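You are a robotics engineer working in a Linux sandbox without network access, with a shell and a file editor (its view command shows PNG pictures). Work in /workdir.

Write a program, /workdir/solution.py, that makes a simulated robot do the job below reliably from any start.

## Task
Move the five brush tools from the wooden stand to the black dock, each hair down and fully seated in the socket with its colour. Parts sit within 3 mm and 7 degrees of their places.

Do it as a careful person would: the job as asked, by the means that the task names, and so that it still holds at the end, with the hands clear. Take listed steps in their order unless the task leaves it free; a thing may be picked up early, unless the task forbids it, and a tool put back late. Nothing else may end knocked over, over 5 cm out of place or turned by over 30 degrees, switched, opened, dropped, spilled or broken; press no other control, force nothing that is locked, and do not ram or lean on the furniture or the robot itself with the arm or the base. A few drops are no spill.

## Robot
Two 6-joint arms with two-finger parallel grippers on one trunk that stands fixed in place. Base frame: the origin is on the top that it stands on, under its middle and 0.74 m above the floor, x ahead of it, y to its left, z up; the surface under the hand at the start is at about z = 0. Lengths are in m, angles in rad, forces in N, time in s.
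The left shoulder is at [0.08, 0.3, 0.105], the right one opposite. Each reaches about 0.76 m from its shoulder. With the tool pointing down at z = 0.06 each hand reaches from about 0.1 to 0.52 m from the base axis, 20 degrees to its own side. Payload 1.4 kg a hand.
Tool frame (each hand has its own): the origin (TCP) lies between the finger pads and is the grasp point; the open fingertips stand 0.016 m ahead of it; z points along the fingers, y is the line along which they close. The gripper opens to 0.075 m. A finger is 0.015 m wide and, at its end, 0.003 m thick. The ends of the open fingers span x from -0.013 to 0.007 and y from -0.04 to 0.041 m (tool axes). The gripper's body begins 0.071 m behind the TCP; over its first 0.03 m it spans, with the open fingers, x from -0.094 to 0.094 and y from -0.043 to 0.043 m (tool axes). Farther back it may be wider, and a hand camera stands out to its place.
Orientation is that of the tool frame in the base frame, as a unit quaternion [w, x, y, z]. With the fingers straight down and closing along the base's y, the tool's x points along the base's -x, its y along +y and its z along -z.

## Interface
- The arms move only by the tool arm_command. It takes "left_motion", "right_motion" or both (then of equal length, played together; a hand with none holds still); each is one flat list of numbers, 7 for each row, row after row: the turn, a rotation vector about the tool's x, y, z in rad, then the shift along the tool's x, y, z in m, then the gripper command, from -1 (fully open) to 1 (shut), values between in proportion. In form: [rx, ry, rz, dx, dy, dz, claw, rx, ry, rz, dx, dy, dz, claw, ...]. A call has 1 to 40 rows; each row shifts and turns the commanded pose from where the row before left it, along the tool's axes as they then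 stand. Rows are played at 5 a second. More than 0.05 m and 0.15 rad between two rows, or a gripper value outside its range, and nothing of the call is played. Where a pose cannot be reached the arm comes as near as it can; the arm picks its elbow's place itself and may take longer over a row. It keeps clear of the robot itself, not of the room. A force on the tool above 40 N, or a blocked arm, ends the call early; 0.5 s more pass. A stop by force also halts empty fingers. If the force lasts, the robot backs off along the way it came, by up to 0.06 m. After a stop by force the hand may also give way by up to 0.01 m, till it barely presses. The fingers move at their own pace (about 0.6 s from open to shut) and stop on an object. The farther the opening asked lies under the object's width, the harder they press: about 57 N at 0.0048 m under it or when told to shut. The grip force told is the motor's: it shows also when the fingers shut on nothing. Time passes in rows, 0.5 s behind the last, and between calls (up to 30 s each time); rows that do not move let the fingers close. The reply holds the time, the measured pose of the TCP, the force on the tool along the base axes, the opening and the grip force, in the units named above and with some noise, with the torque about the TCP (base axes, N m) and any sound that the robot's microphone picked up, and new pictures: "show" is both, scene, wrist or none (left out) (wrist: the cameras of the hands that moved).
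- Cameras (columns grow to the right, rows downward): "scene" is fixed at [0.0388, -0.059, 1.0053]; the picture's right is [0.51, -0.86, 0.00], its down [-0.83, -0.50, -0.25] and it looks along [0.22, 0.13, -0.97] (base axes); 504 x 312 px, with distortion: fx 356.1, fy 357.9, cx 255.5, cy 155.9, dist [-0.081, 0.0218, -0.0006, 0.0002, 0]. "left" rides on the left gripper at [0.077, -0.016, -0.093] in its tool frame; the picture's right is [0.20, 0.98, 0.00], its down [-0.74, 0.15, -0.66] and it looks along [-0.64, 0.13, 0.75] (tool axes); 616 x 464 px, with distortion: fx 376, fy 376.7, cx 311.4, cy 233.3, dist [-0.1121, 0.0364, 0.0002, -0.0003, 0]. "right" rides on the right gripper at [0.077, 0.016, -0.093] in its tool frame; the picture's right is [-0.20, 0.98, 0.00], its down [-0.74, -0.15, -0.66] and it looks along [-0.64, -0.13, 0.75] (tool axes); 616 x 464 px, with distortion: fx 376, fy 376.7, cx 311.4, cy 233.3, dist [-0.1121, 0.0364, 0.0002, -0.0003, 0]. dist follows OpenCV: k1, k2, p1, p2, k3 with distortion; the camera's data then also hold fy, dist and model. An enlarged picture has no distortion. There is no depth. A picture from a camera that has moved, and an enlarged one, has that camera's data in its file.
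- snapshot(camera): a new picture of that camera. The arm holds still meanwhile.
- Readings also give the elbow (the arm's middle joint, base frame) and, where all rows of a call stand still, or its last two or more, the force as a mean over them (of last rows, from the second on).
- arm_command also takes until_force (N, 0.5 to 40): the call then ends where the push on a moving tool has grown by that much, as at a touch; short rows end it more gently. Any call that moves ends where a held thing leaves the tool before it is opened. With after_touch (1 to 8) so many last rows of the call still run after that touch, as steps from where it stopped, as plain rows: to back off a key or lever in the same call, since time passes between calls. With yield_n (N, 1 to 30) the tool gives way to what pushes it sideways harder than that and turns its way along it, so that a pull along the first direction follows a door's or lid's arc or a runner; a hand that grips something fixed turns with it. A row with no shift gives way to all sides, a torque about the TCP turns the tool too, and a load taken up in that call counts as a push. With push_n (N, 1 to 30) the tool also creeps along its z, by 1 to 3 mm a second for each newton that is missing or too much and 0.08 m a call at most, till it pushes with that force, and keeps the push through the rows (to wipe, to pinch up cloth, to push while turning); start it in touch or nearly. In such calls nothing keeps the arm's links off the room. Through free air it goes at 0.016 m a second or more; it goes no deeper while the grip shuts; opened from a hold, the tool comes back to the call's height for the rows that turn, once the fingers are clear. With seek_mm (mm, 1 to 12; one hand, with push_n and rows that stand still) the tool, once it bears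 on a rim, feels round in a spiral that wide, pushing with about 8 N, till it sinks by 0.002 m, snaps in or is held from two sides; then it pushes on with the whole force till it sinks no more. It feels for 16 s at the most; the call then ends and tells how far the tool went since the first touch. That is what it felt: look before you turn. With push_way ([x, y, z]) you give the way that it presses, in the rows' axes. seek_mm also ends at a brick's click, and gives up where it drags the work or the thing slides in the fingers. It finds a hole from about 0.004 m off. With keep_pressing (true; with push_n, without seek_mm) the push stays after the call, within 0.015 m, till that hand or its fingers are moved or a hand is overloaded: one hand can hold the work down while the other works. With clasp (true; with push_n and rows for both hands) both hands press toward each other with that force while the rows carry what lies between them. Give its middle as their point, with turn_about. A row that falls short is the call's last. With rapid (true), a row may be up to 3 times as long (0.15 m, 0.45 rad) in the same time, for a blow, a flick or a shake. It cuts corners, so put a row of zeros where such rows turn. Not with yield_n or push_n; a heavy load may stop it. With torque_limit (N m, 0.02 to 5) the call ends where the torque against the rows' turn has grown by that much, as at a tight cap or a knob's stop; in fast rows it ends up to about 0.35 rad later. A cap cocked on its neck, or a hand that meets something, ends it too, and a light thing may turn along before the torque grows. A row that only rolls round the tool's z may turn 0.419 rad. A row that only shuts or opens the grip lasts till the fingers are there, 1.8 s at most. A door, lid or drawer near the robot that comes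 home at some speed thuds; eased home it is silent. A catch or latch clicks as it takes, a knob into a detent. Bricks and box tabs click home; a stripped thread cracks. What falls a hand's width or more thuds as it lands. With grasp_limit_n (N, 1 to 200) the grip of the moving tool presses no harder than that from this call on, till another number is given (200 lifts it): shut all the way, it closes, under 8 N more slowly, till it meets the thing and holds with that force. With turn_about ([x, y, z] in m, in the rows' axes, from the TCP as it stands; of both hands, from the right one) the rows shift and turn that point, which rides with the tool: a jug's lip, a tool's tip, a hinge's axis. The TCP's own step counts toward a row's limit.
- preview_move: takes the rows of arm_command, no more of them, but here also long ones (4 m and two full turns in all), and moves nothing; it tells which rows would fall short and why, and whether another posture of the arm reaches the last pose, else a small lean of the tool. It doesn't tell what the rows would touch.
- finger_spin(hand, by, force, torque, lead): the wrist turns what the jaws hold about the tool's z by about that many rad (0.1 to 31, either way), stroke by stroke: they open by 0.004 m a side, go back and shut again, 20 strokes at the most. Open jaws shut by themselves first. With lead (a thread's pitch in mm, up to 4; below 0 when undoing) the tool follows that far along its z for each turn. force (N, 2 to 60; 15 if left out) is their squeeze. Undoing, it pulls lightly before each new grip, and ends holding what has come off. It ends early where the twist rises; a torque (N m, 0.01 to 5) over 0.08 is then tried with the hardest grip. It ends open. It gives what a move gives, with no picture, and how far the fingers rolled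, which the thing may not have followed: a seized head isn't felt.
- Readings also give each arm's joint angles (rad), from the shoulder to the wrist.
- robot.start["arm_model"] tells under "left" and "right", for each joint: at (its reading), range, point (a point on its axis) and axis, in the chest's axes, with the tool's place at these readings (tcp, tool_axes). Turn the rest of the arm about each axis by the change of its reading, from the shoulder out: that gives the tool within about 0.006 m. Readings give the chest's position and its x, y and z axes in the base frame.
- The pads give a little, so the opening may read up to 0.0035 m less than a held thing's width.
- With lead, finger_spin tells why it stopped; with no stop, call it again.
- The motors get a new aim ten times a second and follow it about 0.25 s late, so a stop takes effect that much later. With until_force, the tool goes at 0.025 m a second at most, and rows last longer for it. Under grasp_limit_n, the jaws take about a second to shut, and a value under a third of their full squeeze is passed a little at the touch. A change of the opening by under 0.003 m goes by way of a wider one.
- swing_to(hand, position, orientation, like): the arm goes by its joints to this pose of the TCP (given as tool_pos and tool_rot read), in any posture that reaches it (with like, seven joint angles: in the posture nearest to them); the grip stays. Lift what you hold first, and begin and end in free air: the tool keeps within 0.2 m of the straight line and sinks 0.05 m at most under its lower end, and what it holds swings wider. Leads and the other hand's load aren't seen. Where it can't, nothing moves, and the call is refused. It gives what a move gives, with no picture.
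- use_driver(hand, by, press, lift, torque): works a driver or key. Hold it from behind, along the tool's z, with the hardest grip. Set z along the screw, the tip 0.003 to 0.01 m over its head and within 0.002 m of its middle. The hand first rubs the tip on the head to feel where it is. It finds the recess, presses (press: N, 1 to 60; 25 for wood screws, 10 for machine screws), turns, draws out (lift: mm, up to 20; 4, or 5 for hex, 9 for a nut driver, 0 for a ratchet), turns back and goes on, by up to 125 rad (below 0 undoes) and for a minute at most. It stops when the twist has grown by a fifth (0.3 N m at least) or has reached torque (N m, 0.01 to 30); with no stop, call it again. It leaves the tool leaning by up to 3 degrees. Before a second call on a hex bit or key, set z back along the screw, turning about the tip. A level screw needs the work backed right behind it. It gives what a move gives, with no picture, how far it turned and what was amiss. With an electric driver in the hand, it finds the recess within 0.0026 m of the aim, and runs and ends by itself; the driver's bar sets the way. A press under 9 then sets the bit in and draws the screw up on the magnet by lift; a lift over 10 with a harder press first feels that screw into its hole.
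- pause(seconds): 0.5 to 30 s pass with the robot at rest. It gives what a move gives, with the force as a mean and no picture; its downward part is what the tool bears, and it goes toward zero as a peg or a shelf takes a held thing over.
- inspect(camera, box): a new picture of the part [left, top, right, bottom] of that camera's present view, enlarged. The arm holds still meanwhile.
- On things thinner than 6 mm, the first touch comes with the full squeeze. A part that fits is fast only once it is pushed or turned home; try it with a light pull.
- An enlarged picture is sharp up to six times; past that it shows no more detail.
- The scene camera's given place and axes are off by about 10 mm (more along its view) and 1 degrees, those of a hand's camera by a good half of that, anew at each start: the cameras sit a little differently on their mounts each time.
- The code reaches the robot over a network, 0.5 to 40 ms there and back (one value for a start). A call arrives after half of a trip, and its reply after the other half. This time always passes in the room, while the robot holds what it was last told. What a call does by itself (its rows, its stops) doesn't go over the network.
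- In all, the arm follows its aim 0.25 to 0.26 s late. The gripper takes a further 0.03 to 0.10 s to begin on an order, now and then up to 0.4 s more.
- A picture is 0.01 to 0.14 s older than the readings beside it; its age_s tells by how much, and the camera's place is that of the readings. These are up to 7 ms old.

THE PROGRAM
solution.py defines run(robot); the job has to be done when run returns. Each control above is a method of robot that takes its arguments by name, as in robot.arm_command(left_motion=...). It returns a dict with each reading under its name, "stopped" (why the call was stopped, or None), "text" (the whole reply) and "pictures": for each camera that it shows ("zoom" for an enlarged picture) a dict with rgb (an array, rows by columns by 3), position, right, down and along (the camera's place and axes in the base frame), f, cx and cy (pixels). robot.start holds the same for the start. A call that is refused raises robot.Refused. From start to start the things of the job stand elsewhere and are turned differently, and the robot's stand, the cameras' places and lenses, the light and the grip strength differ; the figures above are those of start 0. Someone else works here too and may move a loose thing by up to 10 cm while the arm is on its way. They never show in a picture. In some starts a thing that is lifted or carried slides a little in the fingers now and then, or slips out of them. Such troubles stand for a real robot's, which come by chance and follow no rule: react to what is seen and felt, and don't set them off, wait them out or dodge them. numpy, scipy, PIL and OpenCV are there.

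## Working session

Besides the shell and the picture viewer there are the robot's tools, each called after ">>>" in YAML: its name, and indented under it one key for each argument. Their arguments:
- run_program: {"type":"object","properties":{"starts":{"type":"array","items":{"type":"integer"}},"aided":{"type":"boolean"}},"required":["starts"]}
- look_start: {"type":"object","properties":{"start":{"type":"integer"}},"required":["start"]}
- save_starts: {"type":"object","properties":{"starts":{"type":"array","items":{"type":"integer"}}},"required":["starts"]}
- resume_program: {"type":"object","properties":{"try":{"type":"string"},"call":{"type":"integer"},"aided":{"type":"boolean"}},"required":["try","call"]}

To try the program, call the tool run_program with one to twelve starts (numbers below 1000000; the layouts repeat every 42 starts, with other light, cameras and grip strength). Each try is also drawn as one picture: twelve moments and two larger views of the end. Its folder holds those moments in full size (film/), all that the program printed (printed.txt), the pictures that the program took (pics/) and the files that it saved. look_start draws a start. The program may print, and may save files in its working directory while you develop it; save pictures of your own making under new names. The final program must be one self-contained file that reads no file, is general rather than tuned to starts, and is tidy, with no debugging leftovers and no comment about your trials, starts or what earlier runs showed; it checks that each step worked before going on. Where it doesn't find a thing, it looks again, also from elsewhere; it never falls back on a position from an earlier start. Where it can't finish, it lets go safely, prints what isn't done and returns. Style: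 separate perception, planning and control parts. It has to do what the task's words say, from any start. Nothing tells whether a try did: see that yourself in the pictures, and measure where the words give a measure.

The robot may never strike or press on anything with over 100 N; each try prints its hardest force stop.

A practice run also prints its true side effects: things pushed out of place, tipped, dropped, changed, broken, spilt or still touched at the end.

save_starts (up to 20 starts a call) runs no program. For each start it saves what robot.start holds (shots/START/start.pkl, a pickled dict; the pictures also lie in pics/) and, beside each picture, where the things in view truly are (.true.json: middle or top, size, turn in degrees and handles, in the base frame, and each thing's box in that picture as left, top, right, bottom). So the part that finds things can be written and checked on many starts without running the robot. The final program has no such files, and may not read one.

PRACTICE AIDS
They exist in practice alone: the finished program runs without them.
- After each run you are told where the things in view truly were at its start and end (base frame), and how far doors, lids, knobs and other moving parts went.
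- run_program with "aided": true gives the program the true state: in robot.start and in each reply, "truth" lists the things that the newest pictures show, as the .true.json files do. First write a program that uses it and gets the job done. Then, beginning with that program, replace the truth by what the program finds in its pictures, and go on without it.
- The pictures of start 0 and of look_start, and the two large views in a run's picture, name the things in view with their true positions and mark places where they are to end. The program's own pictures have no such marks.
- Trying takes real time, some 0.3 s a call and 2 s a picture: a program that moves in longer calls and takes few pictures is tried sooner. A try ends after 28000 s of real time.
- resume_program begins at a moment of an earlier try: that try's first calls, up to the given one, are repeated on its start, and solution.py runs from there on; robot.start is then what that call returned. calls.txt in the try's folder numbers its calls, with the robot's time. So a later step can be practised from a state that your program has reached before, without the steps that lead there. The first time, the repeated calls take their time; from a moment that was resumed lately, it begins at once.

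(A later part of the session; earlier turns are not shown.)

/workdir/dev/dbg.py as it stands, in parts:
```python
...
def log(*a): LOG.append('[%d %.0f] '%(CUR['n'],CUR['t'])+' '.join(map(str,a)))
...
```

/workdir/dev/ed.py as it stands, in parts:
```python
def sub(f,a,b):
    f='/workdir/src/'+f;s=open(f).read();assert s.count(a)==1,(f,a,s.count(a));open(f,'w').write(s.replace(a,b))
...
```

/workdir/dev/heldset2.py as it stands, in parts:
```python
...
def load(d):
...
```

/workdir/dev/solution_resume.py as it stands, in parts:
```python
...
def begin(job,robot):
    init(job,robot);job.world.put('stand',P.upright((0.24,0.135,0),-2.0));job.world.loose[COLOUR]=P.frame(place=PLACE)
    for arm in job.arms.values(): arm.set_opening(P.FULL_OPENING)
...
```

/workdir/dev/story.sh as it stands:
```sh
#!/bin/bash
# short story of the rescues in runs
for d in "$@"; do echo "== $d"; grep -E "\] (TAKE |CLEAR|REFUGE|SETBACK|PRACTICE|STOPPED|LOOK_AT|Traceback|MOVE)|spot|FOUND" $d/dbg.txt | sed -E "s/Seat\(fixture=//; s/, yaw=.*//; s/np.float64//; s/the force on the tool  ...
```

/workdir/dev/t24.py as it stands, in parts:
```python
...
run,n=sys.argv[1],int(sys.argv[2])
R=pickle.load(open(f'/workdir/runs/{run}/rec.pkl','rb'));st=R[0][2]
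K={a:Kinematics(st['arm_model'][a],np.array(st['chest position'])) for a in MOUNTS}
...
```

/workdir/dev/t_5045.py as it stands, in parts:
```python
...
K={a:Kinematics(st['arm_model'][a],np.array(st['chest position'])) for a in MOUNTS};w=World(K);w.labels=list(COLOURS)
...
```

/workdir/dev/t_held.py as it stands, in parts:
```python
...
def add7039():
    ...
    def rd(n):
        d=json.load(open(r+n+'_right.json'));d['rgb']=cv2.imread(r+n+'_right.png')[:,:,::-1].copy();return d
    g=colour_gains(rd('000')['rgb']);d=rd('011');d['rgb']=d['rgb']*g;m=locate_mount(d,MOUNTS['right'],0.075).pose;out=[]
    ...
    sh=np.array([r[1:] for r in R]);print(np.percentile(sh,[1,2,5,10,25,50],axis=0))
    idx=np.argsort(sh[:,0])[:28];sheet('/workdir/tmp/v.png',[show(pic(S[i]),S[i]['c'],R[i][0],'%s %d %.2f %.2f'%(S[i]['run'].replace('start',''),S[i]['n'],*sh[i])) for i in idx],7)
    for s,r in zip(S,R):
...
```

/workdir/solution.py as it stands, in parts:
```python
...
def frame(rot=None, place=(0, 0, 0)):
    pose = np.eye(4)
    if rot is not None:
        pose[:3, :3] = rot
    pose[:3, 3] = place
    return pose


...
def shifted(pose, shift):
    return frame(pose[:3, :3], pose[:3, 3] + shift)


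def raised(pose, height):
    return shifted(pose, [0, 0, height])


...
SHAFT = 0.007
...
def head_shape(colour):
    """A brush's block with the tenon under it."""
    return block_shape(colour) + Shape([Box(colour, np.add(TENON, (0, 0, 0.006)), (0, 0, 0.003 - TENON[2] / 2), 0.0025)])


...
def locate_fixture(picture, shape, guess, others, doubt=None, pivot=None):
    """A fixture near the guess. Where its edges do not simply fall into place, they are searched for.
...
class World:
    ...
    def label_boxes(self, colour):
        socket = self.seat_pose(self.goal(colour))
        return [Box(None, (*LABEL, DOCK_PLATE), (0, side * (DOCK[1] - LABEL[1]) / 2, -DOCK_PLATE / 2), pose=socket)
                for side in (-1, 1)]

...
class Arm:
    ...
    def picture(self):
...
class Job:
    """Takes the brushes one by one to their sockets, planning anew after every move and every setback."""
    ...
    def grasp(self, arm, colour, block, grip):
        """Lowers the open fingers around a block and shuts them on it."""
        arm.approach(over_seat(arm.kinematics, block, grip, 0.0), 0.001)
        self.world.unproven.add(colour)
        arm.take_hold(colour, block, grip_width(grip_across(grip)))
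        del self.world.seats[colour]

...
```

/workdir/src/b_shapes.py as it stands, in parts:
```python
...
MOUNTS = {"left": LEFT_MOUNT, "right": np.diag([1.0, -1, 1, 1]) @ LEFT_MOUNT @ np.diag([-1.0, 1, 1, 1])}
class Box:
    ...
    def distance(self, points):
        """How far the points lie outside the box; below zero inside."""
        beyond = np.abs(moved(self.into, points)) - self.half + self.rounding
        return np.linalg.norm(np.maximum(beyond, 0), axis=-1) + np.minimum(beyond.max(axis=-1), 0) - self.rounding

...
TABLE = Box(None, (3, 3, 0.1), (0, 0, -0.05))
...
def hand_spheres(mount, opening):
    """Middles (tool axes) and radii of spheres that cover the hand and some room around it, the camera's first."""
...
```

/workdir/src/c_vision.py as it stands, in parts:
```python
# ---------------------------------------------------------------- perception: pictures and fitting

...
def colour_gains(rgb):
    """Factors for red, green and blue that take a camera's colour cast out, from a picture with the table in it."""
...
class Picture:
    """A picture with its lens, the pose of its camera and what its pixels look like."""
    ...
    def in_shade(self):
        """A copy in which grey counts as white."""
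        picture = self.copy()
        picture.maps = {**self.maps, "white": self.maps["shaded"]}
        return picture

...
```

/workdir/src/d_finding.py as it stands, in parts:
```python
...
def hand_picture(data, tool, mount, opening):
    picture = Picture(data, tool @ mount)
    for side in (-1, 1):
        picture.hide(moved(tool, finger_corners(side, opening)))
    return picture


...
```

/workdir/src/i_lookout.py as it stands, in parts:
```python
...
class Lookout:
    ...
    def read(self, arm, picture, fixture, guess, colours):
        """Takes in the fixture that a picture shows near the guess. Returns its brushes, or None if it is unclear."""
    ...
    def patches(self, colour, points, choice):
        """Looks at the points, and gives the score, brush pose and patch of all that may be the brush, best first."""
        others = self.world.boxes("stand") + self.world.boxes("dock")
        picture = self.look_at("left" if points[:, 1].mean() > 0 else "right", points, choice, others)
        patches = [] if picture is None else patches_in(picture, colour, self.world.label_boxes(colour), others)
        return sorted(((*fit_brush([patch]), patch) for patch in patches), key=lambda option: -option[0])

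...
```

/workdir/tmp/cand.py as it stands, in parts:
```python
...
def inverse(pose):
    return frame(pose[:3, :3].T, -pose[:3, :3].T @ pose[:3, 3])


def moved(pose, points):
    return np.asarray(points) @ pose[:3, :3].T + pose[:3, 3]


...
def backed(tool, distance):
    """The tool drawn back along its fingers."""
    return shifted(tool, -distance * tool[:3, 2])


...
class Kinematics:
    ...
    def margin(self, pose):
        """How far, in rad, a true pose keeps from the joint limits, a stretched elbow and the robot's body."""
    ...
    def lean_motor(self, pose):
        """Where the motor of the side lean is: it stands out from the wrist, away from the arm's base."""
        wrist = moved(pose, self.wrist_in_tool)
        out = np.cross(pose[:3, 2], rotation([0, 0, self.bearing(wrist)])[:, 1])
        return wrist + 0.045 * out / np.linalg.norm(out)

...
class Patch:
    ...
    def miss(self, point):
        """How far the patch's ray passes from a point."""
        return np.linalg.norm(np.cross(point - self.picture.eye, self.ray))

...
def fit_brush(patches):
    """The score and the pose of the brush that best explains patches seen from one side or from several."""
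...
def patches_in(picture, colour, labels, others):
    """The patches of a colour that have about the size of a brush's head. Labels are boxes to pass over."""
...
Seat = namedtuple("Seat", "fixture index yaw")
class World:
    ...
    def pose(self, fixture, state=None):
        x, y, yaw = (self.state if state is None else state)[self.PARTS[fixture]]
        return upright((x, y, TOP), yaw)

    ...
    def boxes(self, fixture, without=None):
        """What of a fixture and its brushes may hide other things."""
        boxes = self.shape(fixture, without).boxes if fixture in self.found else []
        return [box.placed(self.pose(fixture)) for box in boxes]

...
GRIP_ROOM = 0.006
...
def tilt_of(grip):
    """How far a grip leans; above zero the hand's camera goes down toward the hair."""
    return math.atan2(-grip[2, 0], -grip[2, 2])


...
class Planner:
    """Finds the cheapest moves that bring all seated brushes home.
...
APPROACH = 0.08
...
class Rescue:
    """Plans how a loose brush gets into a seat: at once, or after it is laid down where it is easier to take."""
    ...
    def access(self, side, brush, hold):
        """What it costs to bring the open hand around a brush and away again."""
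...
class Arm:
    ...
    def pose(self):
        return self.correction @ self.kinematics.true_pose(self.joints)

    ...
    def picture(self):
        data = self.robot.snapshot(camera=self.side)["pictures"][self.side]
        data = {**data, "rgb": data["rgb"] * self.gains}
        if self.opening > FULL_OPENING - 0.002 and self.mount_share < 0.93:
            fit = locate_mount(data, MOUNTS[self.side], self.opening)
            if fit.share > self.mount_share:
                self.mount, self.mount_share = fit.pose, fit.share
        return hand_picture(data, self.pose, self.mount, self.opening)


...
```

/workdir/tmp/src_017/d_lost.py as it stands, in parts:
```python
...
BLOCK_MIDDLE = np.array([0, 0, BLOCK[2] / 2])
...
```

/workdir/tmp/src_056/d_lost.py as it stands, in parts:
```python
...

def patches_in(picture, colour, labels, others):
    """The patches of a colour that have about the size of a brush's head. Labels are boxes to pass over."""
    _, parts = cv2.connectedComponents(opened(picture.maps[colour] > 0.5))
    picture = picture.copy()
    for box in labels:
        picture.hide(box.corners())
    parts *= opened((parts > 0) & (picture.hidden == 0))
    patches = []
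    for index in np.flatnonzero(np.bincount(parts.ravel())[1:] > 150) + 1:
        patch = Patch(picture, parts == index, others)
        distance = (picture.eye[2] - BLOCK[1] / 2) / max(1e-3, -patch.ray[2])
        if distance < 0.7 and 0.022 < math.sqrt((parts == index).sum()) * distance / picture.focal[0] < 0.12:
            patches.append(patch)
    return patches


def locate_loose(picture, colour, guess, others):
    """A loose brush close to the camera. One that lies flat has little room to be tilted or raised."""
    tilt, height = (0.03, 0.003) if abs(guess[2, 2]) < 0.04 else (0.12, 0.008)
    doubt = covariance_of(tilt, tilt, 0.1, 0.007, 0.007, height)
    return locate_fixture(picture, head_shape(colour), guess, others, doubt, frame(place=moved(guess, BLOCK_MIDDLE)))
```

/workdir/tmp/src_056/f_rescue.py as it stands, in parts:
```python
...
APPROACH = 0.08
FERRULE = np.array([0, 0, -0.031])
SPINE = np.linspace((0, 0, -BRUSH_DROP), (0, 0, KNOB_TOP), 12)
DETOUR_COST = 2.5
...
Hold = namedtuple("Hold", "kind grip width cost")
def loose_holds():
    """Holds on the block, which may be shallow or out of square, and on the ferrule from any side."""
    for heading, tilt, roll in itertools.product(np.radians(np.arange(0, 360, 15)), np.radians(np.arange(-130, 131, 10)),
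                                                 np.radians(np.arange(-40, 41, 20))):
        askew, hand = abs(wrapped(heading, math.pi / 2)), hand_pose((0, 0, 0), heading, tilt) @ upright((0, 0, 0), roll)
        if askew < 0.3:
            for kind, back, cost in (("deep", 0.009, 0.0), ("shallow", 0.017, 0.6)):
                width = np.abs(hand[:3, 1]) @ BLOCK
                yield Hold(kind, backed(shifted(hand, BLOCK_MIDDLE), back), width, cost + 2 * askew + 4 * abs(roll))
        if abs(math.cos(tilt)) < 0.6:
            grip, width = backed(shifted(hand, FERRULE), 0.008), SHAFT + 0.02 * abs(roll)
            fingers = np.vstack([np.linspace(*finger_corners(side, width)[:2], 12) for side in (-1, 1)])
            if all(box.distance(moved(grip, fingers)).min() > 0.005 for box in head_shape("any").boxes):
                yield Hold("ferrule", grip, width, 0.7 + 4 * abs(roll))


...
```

View /workdir/tmp/v.png

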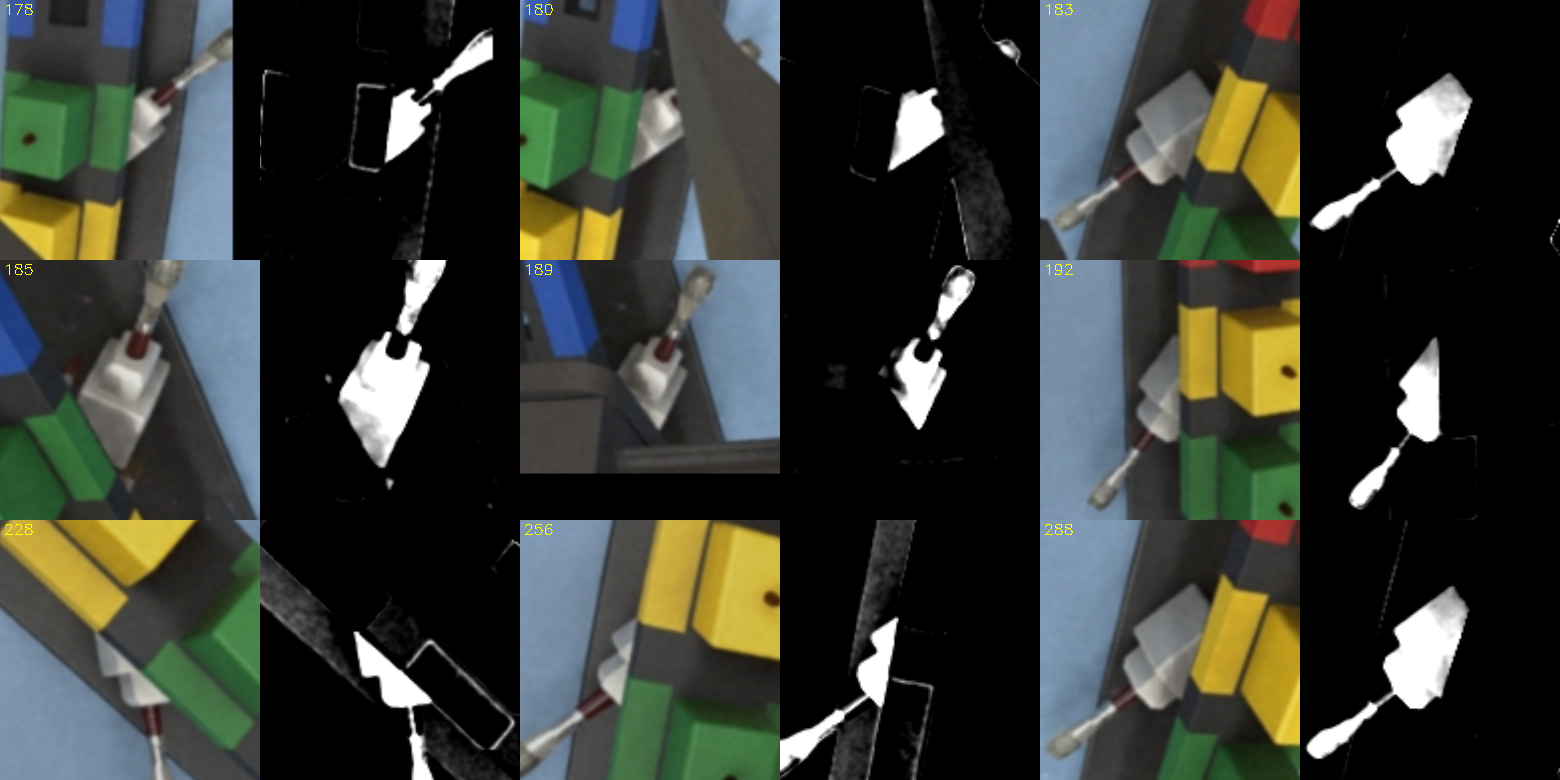

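```bash
cd /workdir/dev; cat > t_5045c.py <<'E'
from t_5045 import *
import P,collections
b=pickle.load(open('/workdir/tmp/b5045.pkl','rb'));print(b[:3,3])
w.seats['blue']=Seat('dock',3,0.);pl=Planner(w,MOUNTS,[])
for fz in(-0.031,-0.038,-0.044,-0.05):
  P.FERRULE=np.array([0,0,fz]);R=Rescue(pl,'white');rows=[]
  for side,h in R.holds:
    if h.kind!='ferrule' or side!='right': continue
    k=K[side];tool=b@h.grip
    if tool[2,2]>-0.3: continue
    way=[backed(tool,s*APPROACH) for s in(0,.5,1)];m=min(k.margin(p) for p in way)
    if m<0.0: continue
    mid,rad=hand_spheres(MOUNTS[side],h.width+2*GRIP_ROOM);mid=np.array([[*moved(p,mid),k.lean_motor(p)] for p in way]);rad=np.append(rad,.05)
    room=min((x.distance(mid)-rad).min() for x in R.solids);real=min((x.distance(mid)-rad).min() for x in w.boxes('dock'))
    body=np.min([x.distance(mid)-rad for x in R.robot],axis=(0,1))
    rows.append((room,real,m,body.min(),body[0],(TABLE.distance(mid)-rad).min(),np.degrees(tilt_of(h.grip)),h.width,*tool[:3,2],R.access(side,b,h)))
  rows=np.array(rows);print(fz,len(rows),np.isfinite(rows[:,-1]).sum());np.set_printoptions(precision=3);print(rows[np.argsort(-rows[:,0])[:6]])
E
python t_5045c.py; cat rescuetest.py
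```

```text
[ 0.31 -0.28  0.02]
-0.031 104 0
[[ -0.006   0.001   0.013  -0.044  -0.018   0.    120.      0.007   0.791  -0.002  -0.612     inf]
 [ -0.006   0.001   0.057  -0.042  -0.038  -0.006 127.005   0.021   0.791  -0.002  -0.612     inf]
 [ -0.007   0.001   0.125  -0.044  -0.038   0.001 110.      0.007   0.731  -0.157  -0.664     inf]
 [ -0.007  -0.001   0.155  -0.06   -0.049  -0.002 111.173   0.014   0.731  -0.157  -0.664     inf]
 [ -0.007   0.001   0.129  -0.003   0.003   0.001 120.      0.007   0.652   0.112  -0.75      inf]
 [ -0.007   0.001   0.052  -0.04   -0.032  -0.001 121.567   0.014   0.791  -0.002  -0.612     inf]]
-0.038 160 6
[[ -0.     -0.      0.116  -0.031  -0.03   -0.016 102.962   0.021   0.77   -0.407  -0.492     inf]
 [ -0.001   0.001   0.12   -0.044  -0.037  -0.003 100.628   0.014   0.77   -0.407  -0.492     inf]
 [ -0.001   0.003   0.143  -0.057  -0.05   -0.001 115.414   0.021   0.731  -0.157  -0.664     inf]
 [ -0.001   0.001   0.11   -0.061  -0.052   0.001 100.      0.007   0.77   -0.407  -0.492     inf]
 [ -0.002   0.005   0.004  -0.05   -0.016   0.    120.      0.007   0.791  -0.002  -0.612     inf]
 [ -0.002   0.004   0.04   -0.041  -0.039  -0.006 127.005   0.021   0.791  -0.002  -0.612     inf]]
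-0.044 194 20
[[  0.004   0.002   0.097  -0.031  -0.03   -0.016 102.962   0.021   0.77   -0.407  -0.492     inf]
 [  0.003   0.003   0.1    -0.05   -0.04   -0.003 100.628   0.014   0.77   -0.407  -0.492     inf]
 [  0.003   0.006   0.126  -0.058  -0.052  -0.001 115.414   0.021   0.731  -0.157  -0.664     inf]
 [  0.002   0.004   0.089  -0.063  -0.054   0.001 100.      0.007   0.77   -0.407  -0.492     inf]
 [  0.002   0.008   0.027  -0.044  -0.039  -0.006 127.005   0.021   0.791  -0.002  -0.612     inf]
 [  0.001   0.009   0.095  -0.041  -0.039   0.001 110.      0.007   0.731  -0.157  -0.664     inf]]
-0.05 225 29
[[  0.007   0.005   0.079  -0.035  -0.03   -0.016 102.962   0.021   0.77   -0.407  -0.492     inf]
 [  0.007   0.007   0.081  -0.056  -0.045  -0.003 100.628   0.014   0.77   -0.407  -0.492     inf]
 [  0.007   0.01    0.109  -0.058  -0.054  -0.001 115.414   0.021   0.731  -0.157  -0.664     inf]
 [  0.006   0.008   0.068  -0.064  -0.057   0.001 100.      0.007   0.77   -0.407  -0.492     inf]
 [  0.006   0.011   0.014  -0.047  -0.038  -0.006 127.005   0.021   0.791  -0.002  -0.612     inf]
 [  0.005   0.012   0.083  -0.039  -0.038   0.001 110.      0.007   0.731  -0.157  -0.664     inf]]
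from plantest import *
from multiprocessing import Pool
def one(k):
    rng=np.random.default_rng(k);i=k%42;w,d=world_of(i)
    order=rng.permutation(5);n=rng.integers(0,5)
    for j in order[:n]: w.seats[COLOURS[j]]=w.goal(COLOURS[j])
    c=COLOURS[order[n]];del w.seats[c];sol=w.solids()
    while 1:
        x,y=rng.normal((0.28,-0.05),(0.11,0.17));q=rng.integers(4);rot=Rotation.from_euler("zyz",(q*np.pi/2,np.pi/2,rng.uniform(0,6.28))).as_matrix()
        b=frame(rot,(x,y,BLOCK[q%2]/2));pts=np.vstack([bx.placed(b).corners() for bx in brush_shape(c).boxes])
        if x>0.07 and min(s_.distance(pts).min() for s_ in sol)>0 and leaf_dist(d,pts).min()>0 and min(np.hypot(x-.06,abs(y)-.3),np.hypot(x,y))>0.08: break
    t0=time.time();R=Rescue(Planner(w,MOUNTS,[]),c);t1=time.time();out=[];near=9;ok=False
    for _ in range(3):
        side,h=(R.choices(b,_+1)+[(None,None)])[0]
        if side is None: out.append('NONE');break
        mid,r=hand_spheres(MOUNTS[side],0.05);near=min(near,*[(leaf_dist(d,moved(backed(b@h.grip,bk),mid))-r).min() for bk in(0,.08)])
        out.append('%s %s t%d c%.1f'%(side[0],h.kind,round(np.degrees(tilt_of(h.grip))),R.access(side,b,h)))
        cost,seat=R.planner.refuge(c,side,h.grip,-0.01)
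        if seat: out.append('>%s %.1f'%(seat.fixture,cost));ok=True;break
        b=R.clearing(side,h)
        if b is None: out.append('NOCLEAR');break
        out.append('lay(%.2f,%.2f)'%(*b[:2,3],))
    return k,ok,'(%.2f,%.2f) gap %.3f'%(x,y,min(s_.distance(pts).min() for s_ in sol)),' '.join(out),'leaf %.3f'%near,'%.0f+%.0fs'%(t1-t0,time.time()-t1)
if __name__=='__main__':
    R=Pool(2).map(one,range(int(sys.argv[1]),int(sys.argv[2])),1)
    for r in R: print(*r)
    print(sum(r[1] for r in R),len(R))
```

```bash
cd /workdir/dev; sed -n 40,80p loosetest.py; python - <<'E'
import sys;sys.path.insert(0,'.')
from loosetest import *
print([(k,c[0],len(c[3])) for k,c in enumerate(C) if c[1]=='white'])
E
grep -l "FIND_LOOSE white" ../runs/*/dbg.txt
```

```text
    out=dict(k=k,c=c,tr=tr,single=[x[0][0] for x in true],false=[x[0][0] for x in false],dt=(time.time()-t0)/max(n,1),views=len(L),joint=None,FJ=FJ)
    if len(true)>1:
        ps=[x[1] for x in true[-3:]];sc,pose=fit_brush(ps);out['joint']=(sc,np.linalg.norm(moved(pose,(0,0,-.011))-cen)*1e3,np.degrees(lean_of(pose))-tr['tilt'],len(ps),(moved(pose,(0,0,-.011))-cen)[2]*1e3,crossing(ps)[2]*1e3-cen[2]*1e3)
        ims=[crop(q.picture,c,pose,'%d %.2f t%d'%(k,sc,tr['tilt'])) for q in ps]
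    else: ims=[crop(setup(o,c)[0],c,None,'%d none'%k,cen) for o in L[-3:]]
    cv2.imwrite('/workdir/tmp/L%02d.png'%k,np.hstack(ims+[0*ims[0]]*(3-len(ims))))
    return out
if __name__=='__main__':
    R=Pool(2).map(one,[int(a) for a in sys.argv[1:]] or range(len(C)),1);pickle.dump(R,open('/workdir/tmp/loose.pkl','wb'))
    for r in R:
        j=r['joint']
        if j and (j[1]>14 or abs(j[2])>8 or j[0]<1 or abs(j[4])>2.5): print(r['k'],r['c'][0],'t%d z%d'%(r['tr']['tilt'],r['tr']['centre'][2]*1e3),r['views'],np.round(r['single'],2),j and np.round(j,2))
    print(sorted([f for r in R for f in r['FJ']])[::-1][:12])
    J=np.array([r['joint'] for r in R if r['joint']]);print(len(R),len(J),'score',np.percentile(J[:,0],[0,10,50]),'dist',np.percentile(J[:,1],[50,90]),'tilt',np.percentile(abs(J[:,2]),[50,90]))
    F=np.sort([f for r in R for f in r['false']])[::-1];print('false',len(F),F[:25],'single',np.percentile([s for r in R for s in r['single']],[0,5,10,25,50]),'dt',np.mean([r['dt'] for r in R]))
[(4, '016_start11', 3), (8, '016_start13', 3), (12, '016_start16', 3), (16, '016_start17', 3), (21, '016_start20', 3), (28, '016_start23', 3), (33, '025_start21', 4), (38, '025_start22', 4), (41, '025_start24', 4), (43, '025_start25', 4), (46, '025_start26', 4), (50, '025_start28', 4), (56, '025_start29', 4)]
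../runs/024_start11/dbg.txt
../runs/024_start18/dbg.txt
../runs/026_start31/dbg.txt
../runs/031_start19/dbg.txt
../runs/031_start35/dbg.txt
../runs/034_start17/dbg.txt
../runs/034_start22/dbg.txt
../runs/049_start19/dbg.txt
../runs/053_start3003/dbg.txt
../runs/055_start1020/dbg.txt
../runs/055_start14/dbg.txt
../runs/055_start35/dbg.txt
```

```bash
cd /workdir/dev; cat > t_shade.py <<'E'
from P import *
from multiprocessing import Pool
cv2.setNumThreads(1)
import re
def one(run):
    R=pickle.load(open(f'/workdir/runs/{run}/rec.pkl','rb'));L=open(f'/workdir/runs/{run}/dbg.txt').read().split('\n');out=[];spans=[]
    for l in L:
        if 'FIND_LOOSE white' in l: spans.append([int(l[1:].split()[0]),10**6])
        if 'FOUND' in l and spans and spans[-1][1]==10**6: spans[-1][1]=int(l[1:].split()[0])
    G={a:colour_gains(R[0][2]['pictures'][a]['rgb']) for a in MOUNTS}
    ns=[n for a,b in spans for n in range(a,min(b+1,len(R))) if R[n][0]=='snapshot']
    for n in ns[::1+len(ns)//14]:
        (a,d),=R[n][2]['pictures'].items();d={**d,'rgb':d['rgb']*G[a]};p=Picture(d);p=hand_picture(d,p.pose@inverse(MOUNTS[a]),MOUNTS[a],0.075)
        t=[x for x in R[n][2].get('truth',[]) if x['name'].startswith('white')];row=[]
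        for q in(p,p.in_shade()):
            ps=patches_in(q,'white',[],[TABLE]);sc=[fit_brush([x])[0] for x in ps];near=[bool(t) and x.miss(np.array(t[0]['centre']))<0.04 for x in ps]
            row.append((max([s for s,k in zip(sc,near) if k],default=0),sorted(round(s,2) for s,k in zip(sc,near) if not k and s>0.94),len(ps)))
        out.append((run,n,bool(t),row))
    return out
if __name__=='__main__':
    runs=[f.split('/')[3] for f in glob.glob('/workdir/runs/*/dbg.txt') if 'FIND_LOOSE white' in open(f).read() and int(f.split('/')[3][:3])>=26]
    O=sum(Pool(2).map(one,runs,1),[])
    for run,n,t,(a,b) in O:
        if abs(a[0]-b[0])>0.04: print(run,n,'%.2f %.2f'%(a[0],b[0]))
    for k in(0,1): print(len(O),'true>0.94',sum(o[3][k][0]>0.94 for o in O),'false',sorted(s for o in O for s in o[3][k][1]),'patches',sum(o[3][k][2] for o in O))
E
time python t_shade.py | sed 's/np.float64//g'
```

```text
026_start31 41 1.17 0.99
026_start31 61 1.03 1.09
026_start31 63 1.04 1.12
026_start31 65 0.00 1.05
053_start3003 15 1.01 1.14
049_start19 206 1.12 1.17
055_start1020 36 0.00 0.74
055_start1020 378 0.00 0.44
031_start35 59 0.90 0.97
034_start17 111 1.06 0.00
034_start17 140 1.02 0.00
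055_start35 152 1.06 1.11
034_start22 1342 0.80 0.84
034_start22 1527 1.02 0.88
055_start14 67 0.77 0.89
055_start14 71 1.00 0.00
031_start19 309 1.17 0.99
031_start19 449 0.46 0.00
91 true>0.94 47 false [(0.94), (0.94), (0.95), (0.96), (0.96), (0.96), (0.96), (0.96), (0.96), (0.99), (0.99), (0.99), (1.0), (1.0), (1.0), (1.01), (1.01), (1.02), (1.02), (1.02), (1.04), (1.04), (1.05), (1.05), (1.05), (1.05), (1.05), (1.06), (1.06), (1.07), (1.08), (1.08), (1.08), (1.08), (1.09), (1.09), (1.11), (1.13), (1.15), (1.16), (1.16), (1.16), (1.16)] patches 240
91 true>0.94 46 false [(0.94), (0.95), (0.95), (0.95), (0.96), (0.97), (0.97), (0.97), (0.98), (0.98), (0.98), (0.98), (0.99), (0.99), (0.99), (0.99), (1.0), (1.0), (1.0), (1.0), (1.01), (1.01), (1.02), (1.02), (1.02), (1.03), (1.03), (1.03), (1.03), (1.03), (1.04), (1.04), (1.04), (1.05), (1.05), (1.05), (1.05), (1.06), (1.06), (1.07), (1.08), (1.08), (1.09), (1.1), (1.1), (1.11), (1.12), (1.12), (1.12), (1.13), (1.16), (1.16), (1.16), (1.18)] patches 258
real	3m23.203s
user	6m4.855s
sys	0m6.286s
```

```bash
cd /workdir/dev; python - <<'E'
from ed import *
sub('d_lost.py','''def patches_in(''','''def lightings(picture, colour):
    """The picture as it is and, for the white brush, as if that lay in the shade."""
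    return [picture, picture.in_shade()] if colour == "white" else [picture]


def patches_in(''')
sub('d_lost.py','''    return locate_fixture(picture, head_shape(colour), guess, others, doubt, frame(place=moved(guess, BLOCK_MIDDLE)))''','''    shape, pivot = head_shape(colour), frame(place=moved(guess, BLOCK_MIDDLE))
    fits = [locate_fixture(version, shape, guess, others, doubt, pivot) for version in lightings(picture, colour)]
    return max(fits, key=lambda fit: fit.share)''')
sub('i_lookout.py','''        patches = [] if picture is None else patches_in(picture, colour, self.world.label_boxes(colour), others)
''','''        patches = [patch for version in (() if picture is None else lightings(picture, colour))
                   for patch in patches_in(version, colour, self.world.label_boxes(colour), others)]
''')
sub('f_rescue.py','FERRULE = np.array([0, 0, -0.031])\n','')
sub('f_rescue.py','''        if abs(math.cos(tilt)) < 0.6:
            grip, width = backed(shifted(hand, FERRULE), 0.008), SHAFT + 0.02 * abs(roll)
''','''        for drop, cost in ((0.031, 0.7), (0.041, 1.7)) if abs(math.cos(tilt)) < 0.6 else ():
            grip, width = backed(raised(hand, -drop), 0.008), SHAFT + 0.02 * abs(roll)
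''')
sub('f_rescue.py','yield Hold("ferrule", grip, width, 0.7 + 4 * abs(roll))','yield Hold("ferrule", grip, width, cost + 4 * abs(roll))')
E
sed -i "s/FIRST=.*/FIRST='\/workdir\/shots\/5045\/start.pkl';COLOUR,PLACE='white',(0.28,-0.33,0)/; s/P.upright((0.24,0.135,0),-2.0)/P.upright((0.23,0.07,0),-1.73)/" solution_resume.py
cat > exp_slide.py <<'E'
"""Practice only: the full job, with brushes gripped too high as if they had slid down in the fingers."""
import dbg,P
from P import *
DONE=set();grasp=P.Job.grasp
def high(job,arm,colour,block,grip):
    if colour not in DONE:
        DONE.add(colour);rng=np.random.default_rng(int(abs(job.world.state[24])*1e6))
        d=rng.uniform(0.011,0.022);dbg.log('PRACTICE SLIDE',colour,'%.0f'%(d*1e3));block=raised(block,d)
    grasp(job,arm,colour,block,grip)
P.Job.grasp=high
run=dbg.run
E
printf "import sys\nsys.path.insert(0,'/workdir/dev')\nfrom exp_slide import run\n" > solution_slide.py; python t_5045b.py | tail -6; cp solution_resume.py ../solution.py
```

```text
 [ 0.    0.    0.    1.  ]] [ 0.3  -0.29  0.02]
right ferrule -120 3.2107087691339 [ 0.32  0.39 -0.87]
right ferrule -110 3.220531497082285 [ 0.4   0.11 -0.91]
right ferrule -120 3.3265883453721634 [ 0.49  0.24 -0.84]
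right ferrule 122 5.010407813790268 [ 0.49  0.24 -0.84]
right ferrule -122 5.2237132510347 [ 0.32  0.39 -0.87]
```

>>> resume_program:
  try: "runs/056_start5045"
  call: 139
  aided: true

```text
start 5045: the program ran to its end; ended at 1353 s after 275 calls; force stops 0; side effects: none; picture: runs/059_start5045/film.png
truly, at the start (base frame, m): yellow brush tool middle [0.274, 0.139, 0.071], turned -64.0 degrees; blue brush tool middle [0.192, 0.039, 0.071], turned -149.0 degrees; red brush tool middle [0.261, 0.065, 0.071], turned -19.0 degrees; white brush tool middle [0.204, 0.113, 0.071], turned -119.0 degrees; green brush tool middle [0.249, -0.009, 0.071], turned -39.0 degrees; leaflet middle [0.528, -0.055, 0.133], turned -86.0 degrees; drying stand middle [0.23, 0.07, 0.041], turned -99.0 degrees
truly, at the end (base frame, m): yellow brush tool middle [0.325, -0.232, 0.071], turned -89.0 degrees; blue brush tool middle [0.325, -0.348, 0.071], turned 90.0 degrees; red brush tool middle [0.325, -0.174, 0.071], turned -90.0 degrees; white brush tool middle [0.3, -0.287, 0.022], turned 50.0 degrees; green brush tool middle [0.325, -0.29, 0.071], turned 90.0 degrees; drying stand middle [0.23, 0.07, 0.041], turned -99.0 degrees
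Trying again: the white brush is not in the fingers
Trying again: the white brush is not in the fingers
Not seated in the dock: white
real 867 s setbacks 2
```

```bash
cd /workdir; cp tmp/solution_056.py solution.py; bash dev/story.sh runs/059*; grep -nE "TAKE |FOUND|loose|spot [23]|SETBACK" runs/059_start5045/dbg.txt | cut -c1-200; n=$(grep -n "TAKE right" runs/059_start5045/dbg.txt | head -1 | cut -d: -f1); sed -n "$n,+24p" runs/059_start5045/dbg.txt | cut -c1-200;  ls runs/059_start5045/pics | grep png | sed 's/_left.png/l/; s/_right.png/r/' | tr '\n' ' '
```

```text
== runs/059_start5045
(68 looks) 155 FOUND False False [([0.3, -0.287, 0.022], 90, 61.0)] | 155 MOVE (blue, right, 1, 20, dock, 3) | 178 MOVE None | (5 looks) 191 MOVE None | (3 looks) 197 FOUND True ([0.311, -0.28, 0.018],  | 199 TAKE right (ferrule, -120, w 0.007 cost 3.80) | 206 STOPPED row 2 (right hand): force | 208 SETBACK in take_hold : the white brush is not in the fingers | 209 MOVE None | (5 looks) 222 MOVE None | (5 looks) 233 FOUND True ([0.312, -0.281, 0.018],  | 233 TAKE None | 233 MOVE None | (5 looks) 243 FOUND True ([0.307, -0.28, 0.018],  | 245 TAKE right (ferrule, -120, w 0.007 cost 4.62) | 254 SETBACK in take_hold : the white brush is not in the fingers | 255 MOVE None | (5 looks) 268 MOVE None | (3 looks) 274 FOUND True ([0.311, -0.279, 0.018],  | 274 TAKE None | 274 MOVE None | 
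73:[19 370]   spot 2 0.94 ([0.301, -0.278, 0.018], 'axis', [0.63, 0.78, 0.0], 'xz -1.00')
79:[21 382]   spot 2 0.94 ([0.301, -0.278, 0.018], 'axis', [0.63, 0.78, 0.0], 'xz -1.00')
158:[65 572]   spot 2 0.84 ([0.047, 0.382, 0.011], 'axis', [0.99, 0.1, 0.04], 'xz -0.93')
163:[67 584]   spot 3 0.80 ([0.059, 0.368, 0.018], 'axis', [0.38, 0.92, 0.04], 'xz -0.58')
169:[70 612]   spot 3 0.80 ([0.059, 0.368, 0.018], 'axis', [0.38, 0.92, 0.04], 'xz -0.58')
236:[106 755]   spot 2 0.73 ([0.411, 0.453, 0.13], 'axis', [-0.79, -0.3, 0.53], 'xz 0.55')
305:[142 906]   spot 2 0.84 ([0.302, -0.278, 0.018], 'axis', [0.63, 0.77, -0.0], 'xz 1.00')
309:[145 923]   spot 2 0.84 ([0.302, -0.278, 0.018], 'axis', [0.63, 0.77, -0.0], 'xz 1.00')
316:[147 931]   spot 3 0.90 ([0.303, -0.276, 0.018], 'axis', [0.62, 0.78, -0.0], 'xz 1.00')
332:[155 965] FOUND False False [([0.3, -0.287, 0.022], 90, 61.0)]
458:[195 1062]   spot 2 1.03 ([0.308, -0.283, 0.018], 'axis', [0.67, 0.74, 0.0], 'xz -1.00')
465:[197 1073]   spot 3 1.04 ([0.311, -0.28, 0.018], 'axis', [0.67, 0.75, 0.0], 'xz -1.00')
466:[197 1073] FOUND True ([0.311, -0.28, 0.018], 'axis', [0.67, 0.75, 0.0], 'xz -1.00') [([0.3, -0.287, 0.022], 90, 61.0)]
470:[199 1083] TAKE right ('ferrule', -120, 'w 0.007 cost 3.80')
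482:[208 1099] SETBACK in take_hold : the white brush is not in the fingers
569:[231 1184]   spot 2 1.02 ([0.311, -0.281, 0.018], 'axis', [0.66, 0.75, 0.0], 'xz -1.00')
576:[233 1194]   spot 3 1.03 ([0.312, -0.281, 0.018], 'axis', [0.65, 0.76, 0.0], 'xz -1.00')
577:[233 1194] FOUND True ([0.312, -0.281, 0.018], 'axis', [0.65, 0.76, 0.0], 'xz -1.00') [([0.3, -0.287, 0.022], 90, 49.0)]
578:[233 1194] TAKE None
608:[243 1241]   spot 2 1.06 ([0.307, -0.28, 0.018], 'axis', [0.65, 0.76, 0.0], 'xz 1.00')
609:[243 1241] FOUND True ([0.307, -0.28, 0.018], 'axis', [0.65, 0.76, 0.0], 'xz 1.00') [([0.3, -0.287, 0.022], 90, 49.0)]
613:[245 1249] TAKE right ('ferrule', -120, 'w 0.007 cost 4.62')
624:[254 1268] SETBACK in take_hold : the white brush is not in the fingers
706:[272 1332]   spot 2 1.05 ([0.308, -0.281, 0.018], 'axis', [0.65, 0.76, 0.0], 'xz 1.00')
713:[274 1341]   spot 3 1.06 ([0.311, -0.279, 0.018], 'axis', [0.66, 0.75, 0.0], 'xz -1.00')
714:[274 1341] FOUND True ([0.311, -0.279, 0.018], 'axis', [0.66, 0.75, 0.0], 'xz -1.00') [([0.3, -0.287, 0.022], 90, 50.0)]
715:[274 1341] TAKE None
[199 1083] TAKE right ('ferrule', -120, 'w 0.007 cost 3.80')
[200 1088]     play r 20 z 0.1603 lag [ 0.1 -0.2 -0.5  3.  -1.   1.2] [0.0, 0.4, 0.6] 0.0252 
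[201 1091]     play r 2 z 0.0948 lag [ 0.3 -0.2 -0.3  3.3 -1.3  0.7] [0.1, 0.7, 0.2] 0.0252 {'until_force': 15.0}
[201 1091] SIGHT_LOOSE white
[203 1093]     play r 3 z 0.0562 lag [ 0.1 -0.1 -0.4  1.7 -0.6  1.1] [-0.4, -0.3, 0.3] 0.0309 {'until_force': 15.0}
[204 1094]     play r 1 z 0.0550 lag [ 0.1  0.1 -0.2  1.3 -0.2  0.7] [0.0, 0.2, -0.1] 0.0309 
[204 1094]   settled [-0.   0.2 -0.2] 0.2
[204 1094] SIGHT_LOOSE white
[206 1096] STOPPED stopped in row 2 (right hand): the force on the tool changed by as much as was asked; the commanded pose now lies on the row's line, as far along as the tool got
[206 1096]     play r 2 z 0.0266 lag [0. 0. 0. 0. 0. 0.] [-0.8, 1.2, -0.9] 0.0309 {'until_force': 15.0}
[207 1098]     play r 3 z 0.0271 lag [-0.2  0.  -0.1  0.4 -0.5  0.5] [-0.4, -0.2, 0.1] 0.0102 
[208 1099]     play r 3 z 0.0270 lag [-0.1  0.1 -0.   0.5 -0.5  0.4] [0.6, -0.5, -0.2] 0.0221 
[208 1099] SETBACK in take_hold : the white brush is not in the fingers
[208 1099] TAKE_BACK
[208 1099]     play l 0 z 0.2494 lag [ 0.3  0.2 -0.2 -1.3  0.5 -0.6] [-0.5, -0.6, -1.0] 0.0751 {'until_force': 30.0}
[209 1105]     play r 11 z 0.1640 lag [-0.7 -0.4 -0.3 -0.2 -0.1  0.1] [-0.3, 0.8, -0.8] 0.0221 {'until_force': 30.0}
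[209 1105] MOVE None
[209 1105] SURVEY stand
[209 1105] LOOK_AT left 0
[210 1112]     play r 17 z 0.2511 lag [-0.2 -0.5  0.1 -0.7 -0.3  1.3] [0.7, 0.3, 1.8] 0.0221 
[210 1112]     play r 0 z 0.2511 lag [-0.2 -0.5  0.1 -0.7 -0.3  1.3] [0.7, 0.3, 1.8] 0.0221 {'until_force': 15.0}
[211 1116]     play l 21 z 0.2672 lag [ 0.2  0.1  0.3 -2.6  1.7  0.4] [-0.3, 0.1, -0.6] 0.0751 
[211 1116]     play l 0 z 0.2672 lag [ 0.2  0.1  0.3 -2.6  1.7  0.4] [-0.3, 0.1, -0.6] 0.0751 {'until_force': 15.0}
[212 1116]   table 0.90 [0.229, 0.073] -102
[212 1116]   fixture 1.00 186 [-0.1 -0.5  1.8  4.5 -0.1 -0.3]
171l 175l 177l 181r 183r 185r 188r 190r 193r 195r 197r 200r 202r 206r 208r 210r 213r 216r 219l 223l 225l 227l 230l 233l 235l 238l 240l 244l 246l 250l 253l 255l 259l 261l 264r 266r 270r 272r 276l 279l 282l 284l 287l 289l 292l 295r 298r 300r 304r 306r 308r 310r 312r 315r 318l 320l 323l 325l 329r 332r 334r 337l 341l 343l 346r 349r 355r 359r 366r 370l 373l 375l 378r 380r 382r 384r 387r 392r 395r 402l 405l 408l 411r 413r 416r 418r 420r 422r 425r 427r 429r 431r 433r 435r 442r 444r 451l 454l 456l 459r 461r 464r 466r 468r 
```

```bash
cd /workdir; ls; ls src dev tmp | head -100; wc -l src/*; cmp solution.py tmp/solution_056.py && echo same
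```

```text
dev
pics
runs
shots
solution.py
src
start0
tmp
dev:
P.py
__pycache__
build.py
cams.py
camstat.py
coarse0.py
coarse1.py
colstat.py
dbg.py
dimfit.py
dims0.py
ed.py
errfit.py
exp1.py
exp_body.py
exp_body2.py
exp_body3.py
exp_drop.py
exp_moved.py
exp_rescue.py
exp_slide.py
feas.py
fingers0.py
fingers1.py
fingers2.py
grid.py
heldset.py
heldset2.py
kin.py
lab.py
lay.py
loosetest.py
lsheet.py
meas1.py
mkset.py
mont.py
plantest.py
rel.py
replay.py
rescuetest.py
sheet.py
solution_dev.py
solution_rescue.py
solution_resume.py
solution_slide.py
story.sh
survey.py
t1.py
t10.py
t11.py
t12.py
t13.py
t14.py
t15.py
t2.py
t20.py
t21.py
t22.py
t23.py
t24.py
t25.py
t26.py
t27.py
t28.py
t29.py
t3.py
t30.py
t31.py
t32.py
t33.py
t34.py
t35.py
t36.py
t37.py
t38.py
t39.py
t4.py
t40.py
t41.py
t42.py
t43.py
t44.py
t5.py
t6.py
t7.py
t8.py
t9.py
t_5045.py
t_5045b.py
t_5045c.py
t_bal.py
t_bal2.py
t_cast.py
t_held.py
t_held2.py
t_held3.py
t_held4.py
t_held5.py
t_held6.py
    14 src/0_head.py
   202 src/a_geometry.py
   220 src/b_shapes.py
   260 src/c_vision.py
   111 src/d_finding.py
   131 src/d_lost.py
   124 src/e_world.py
   161 src/f_planning.py
   115 src/f_rescue.py
   141 src/g_paths.py
   244 src/h_arm.py
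   196 src/i_lookout.py
   232 src/j_job.py
  2151 total
same
```

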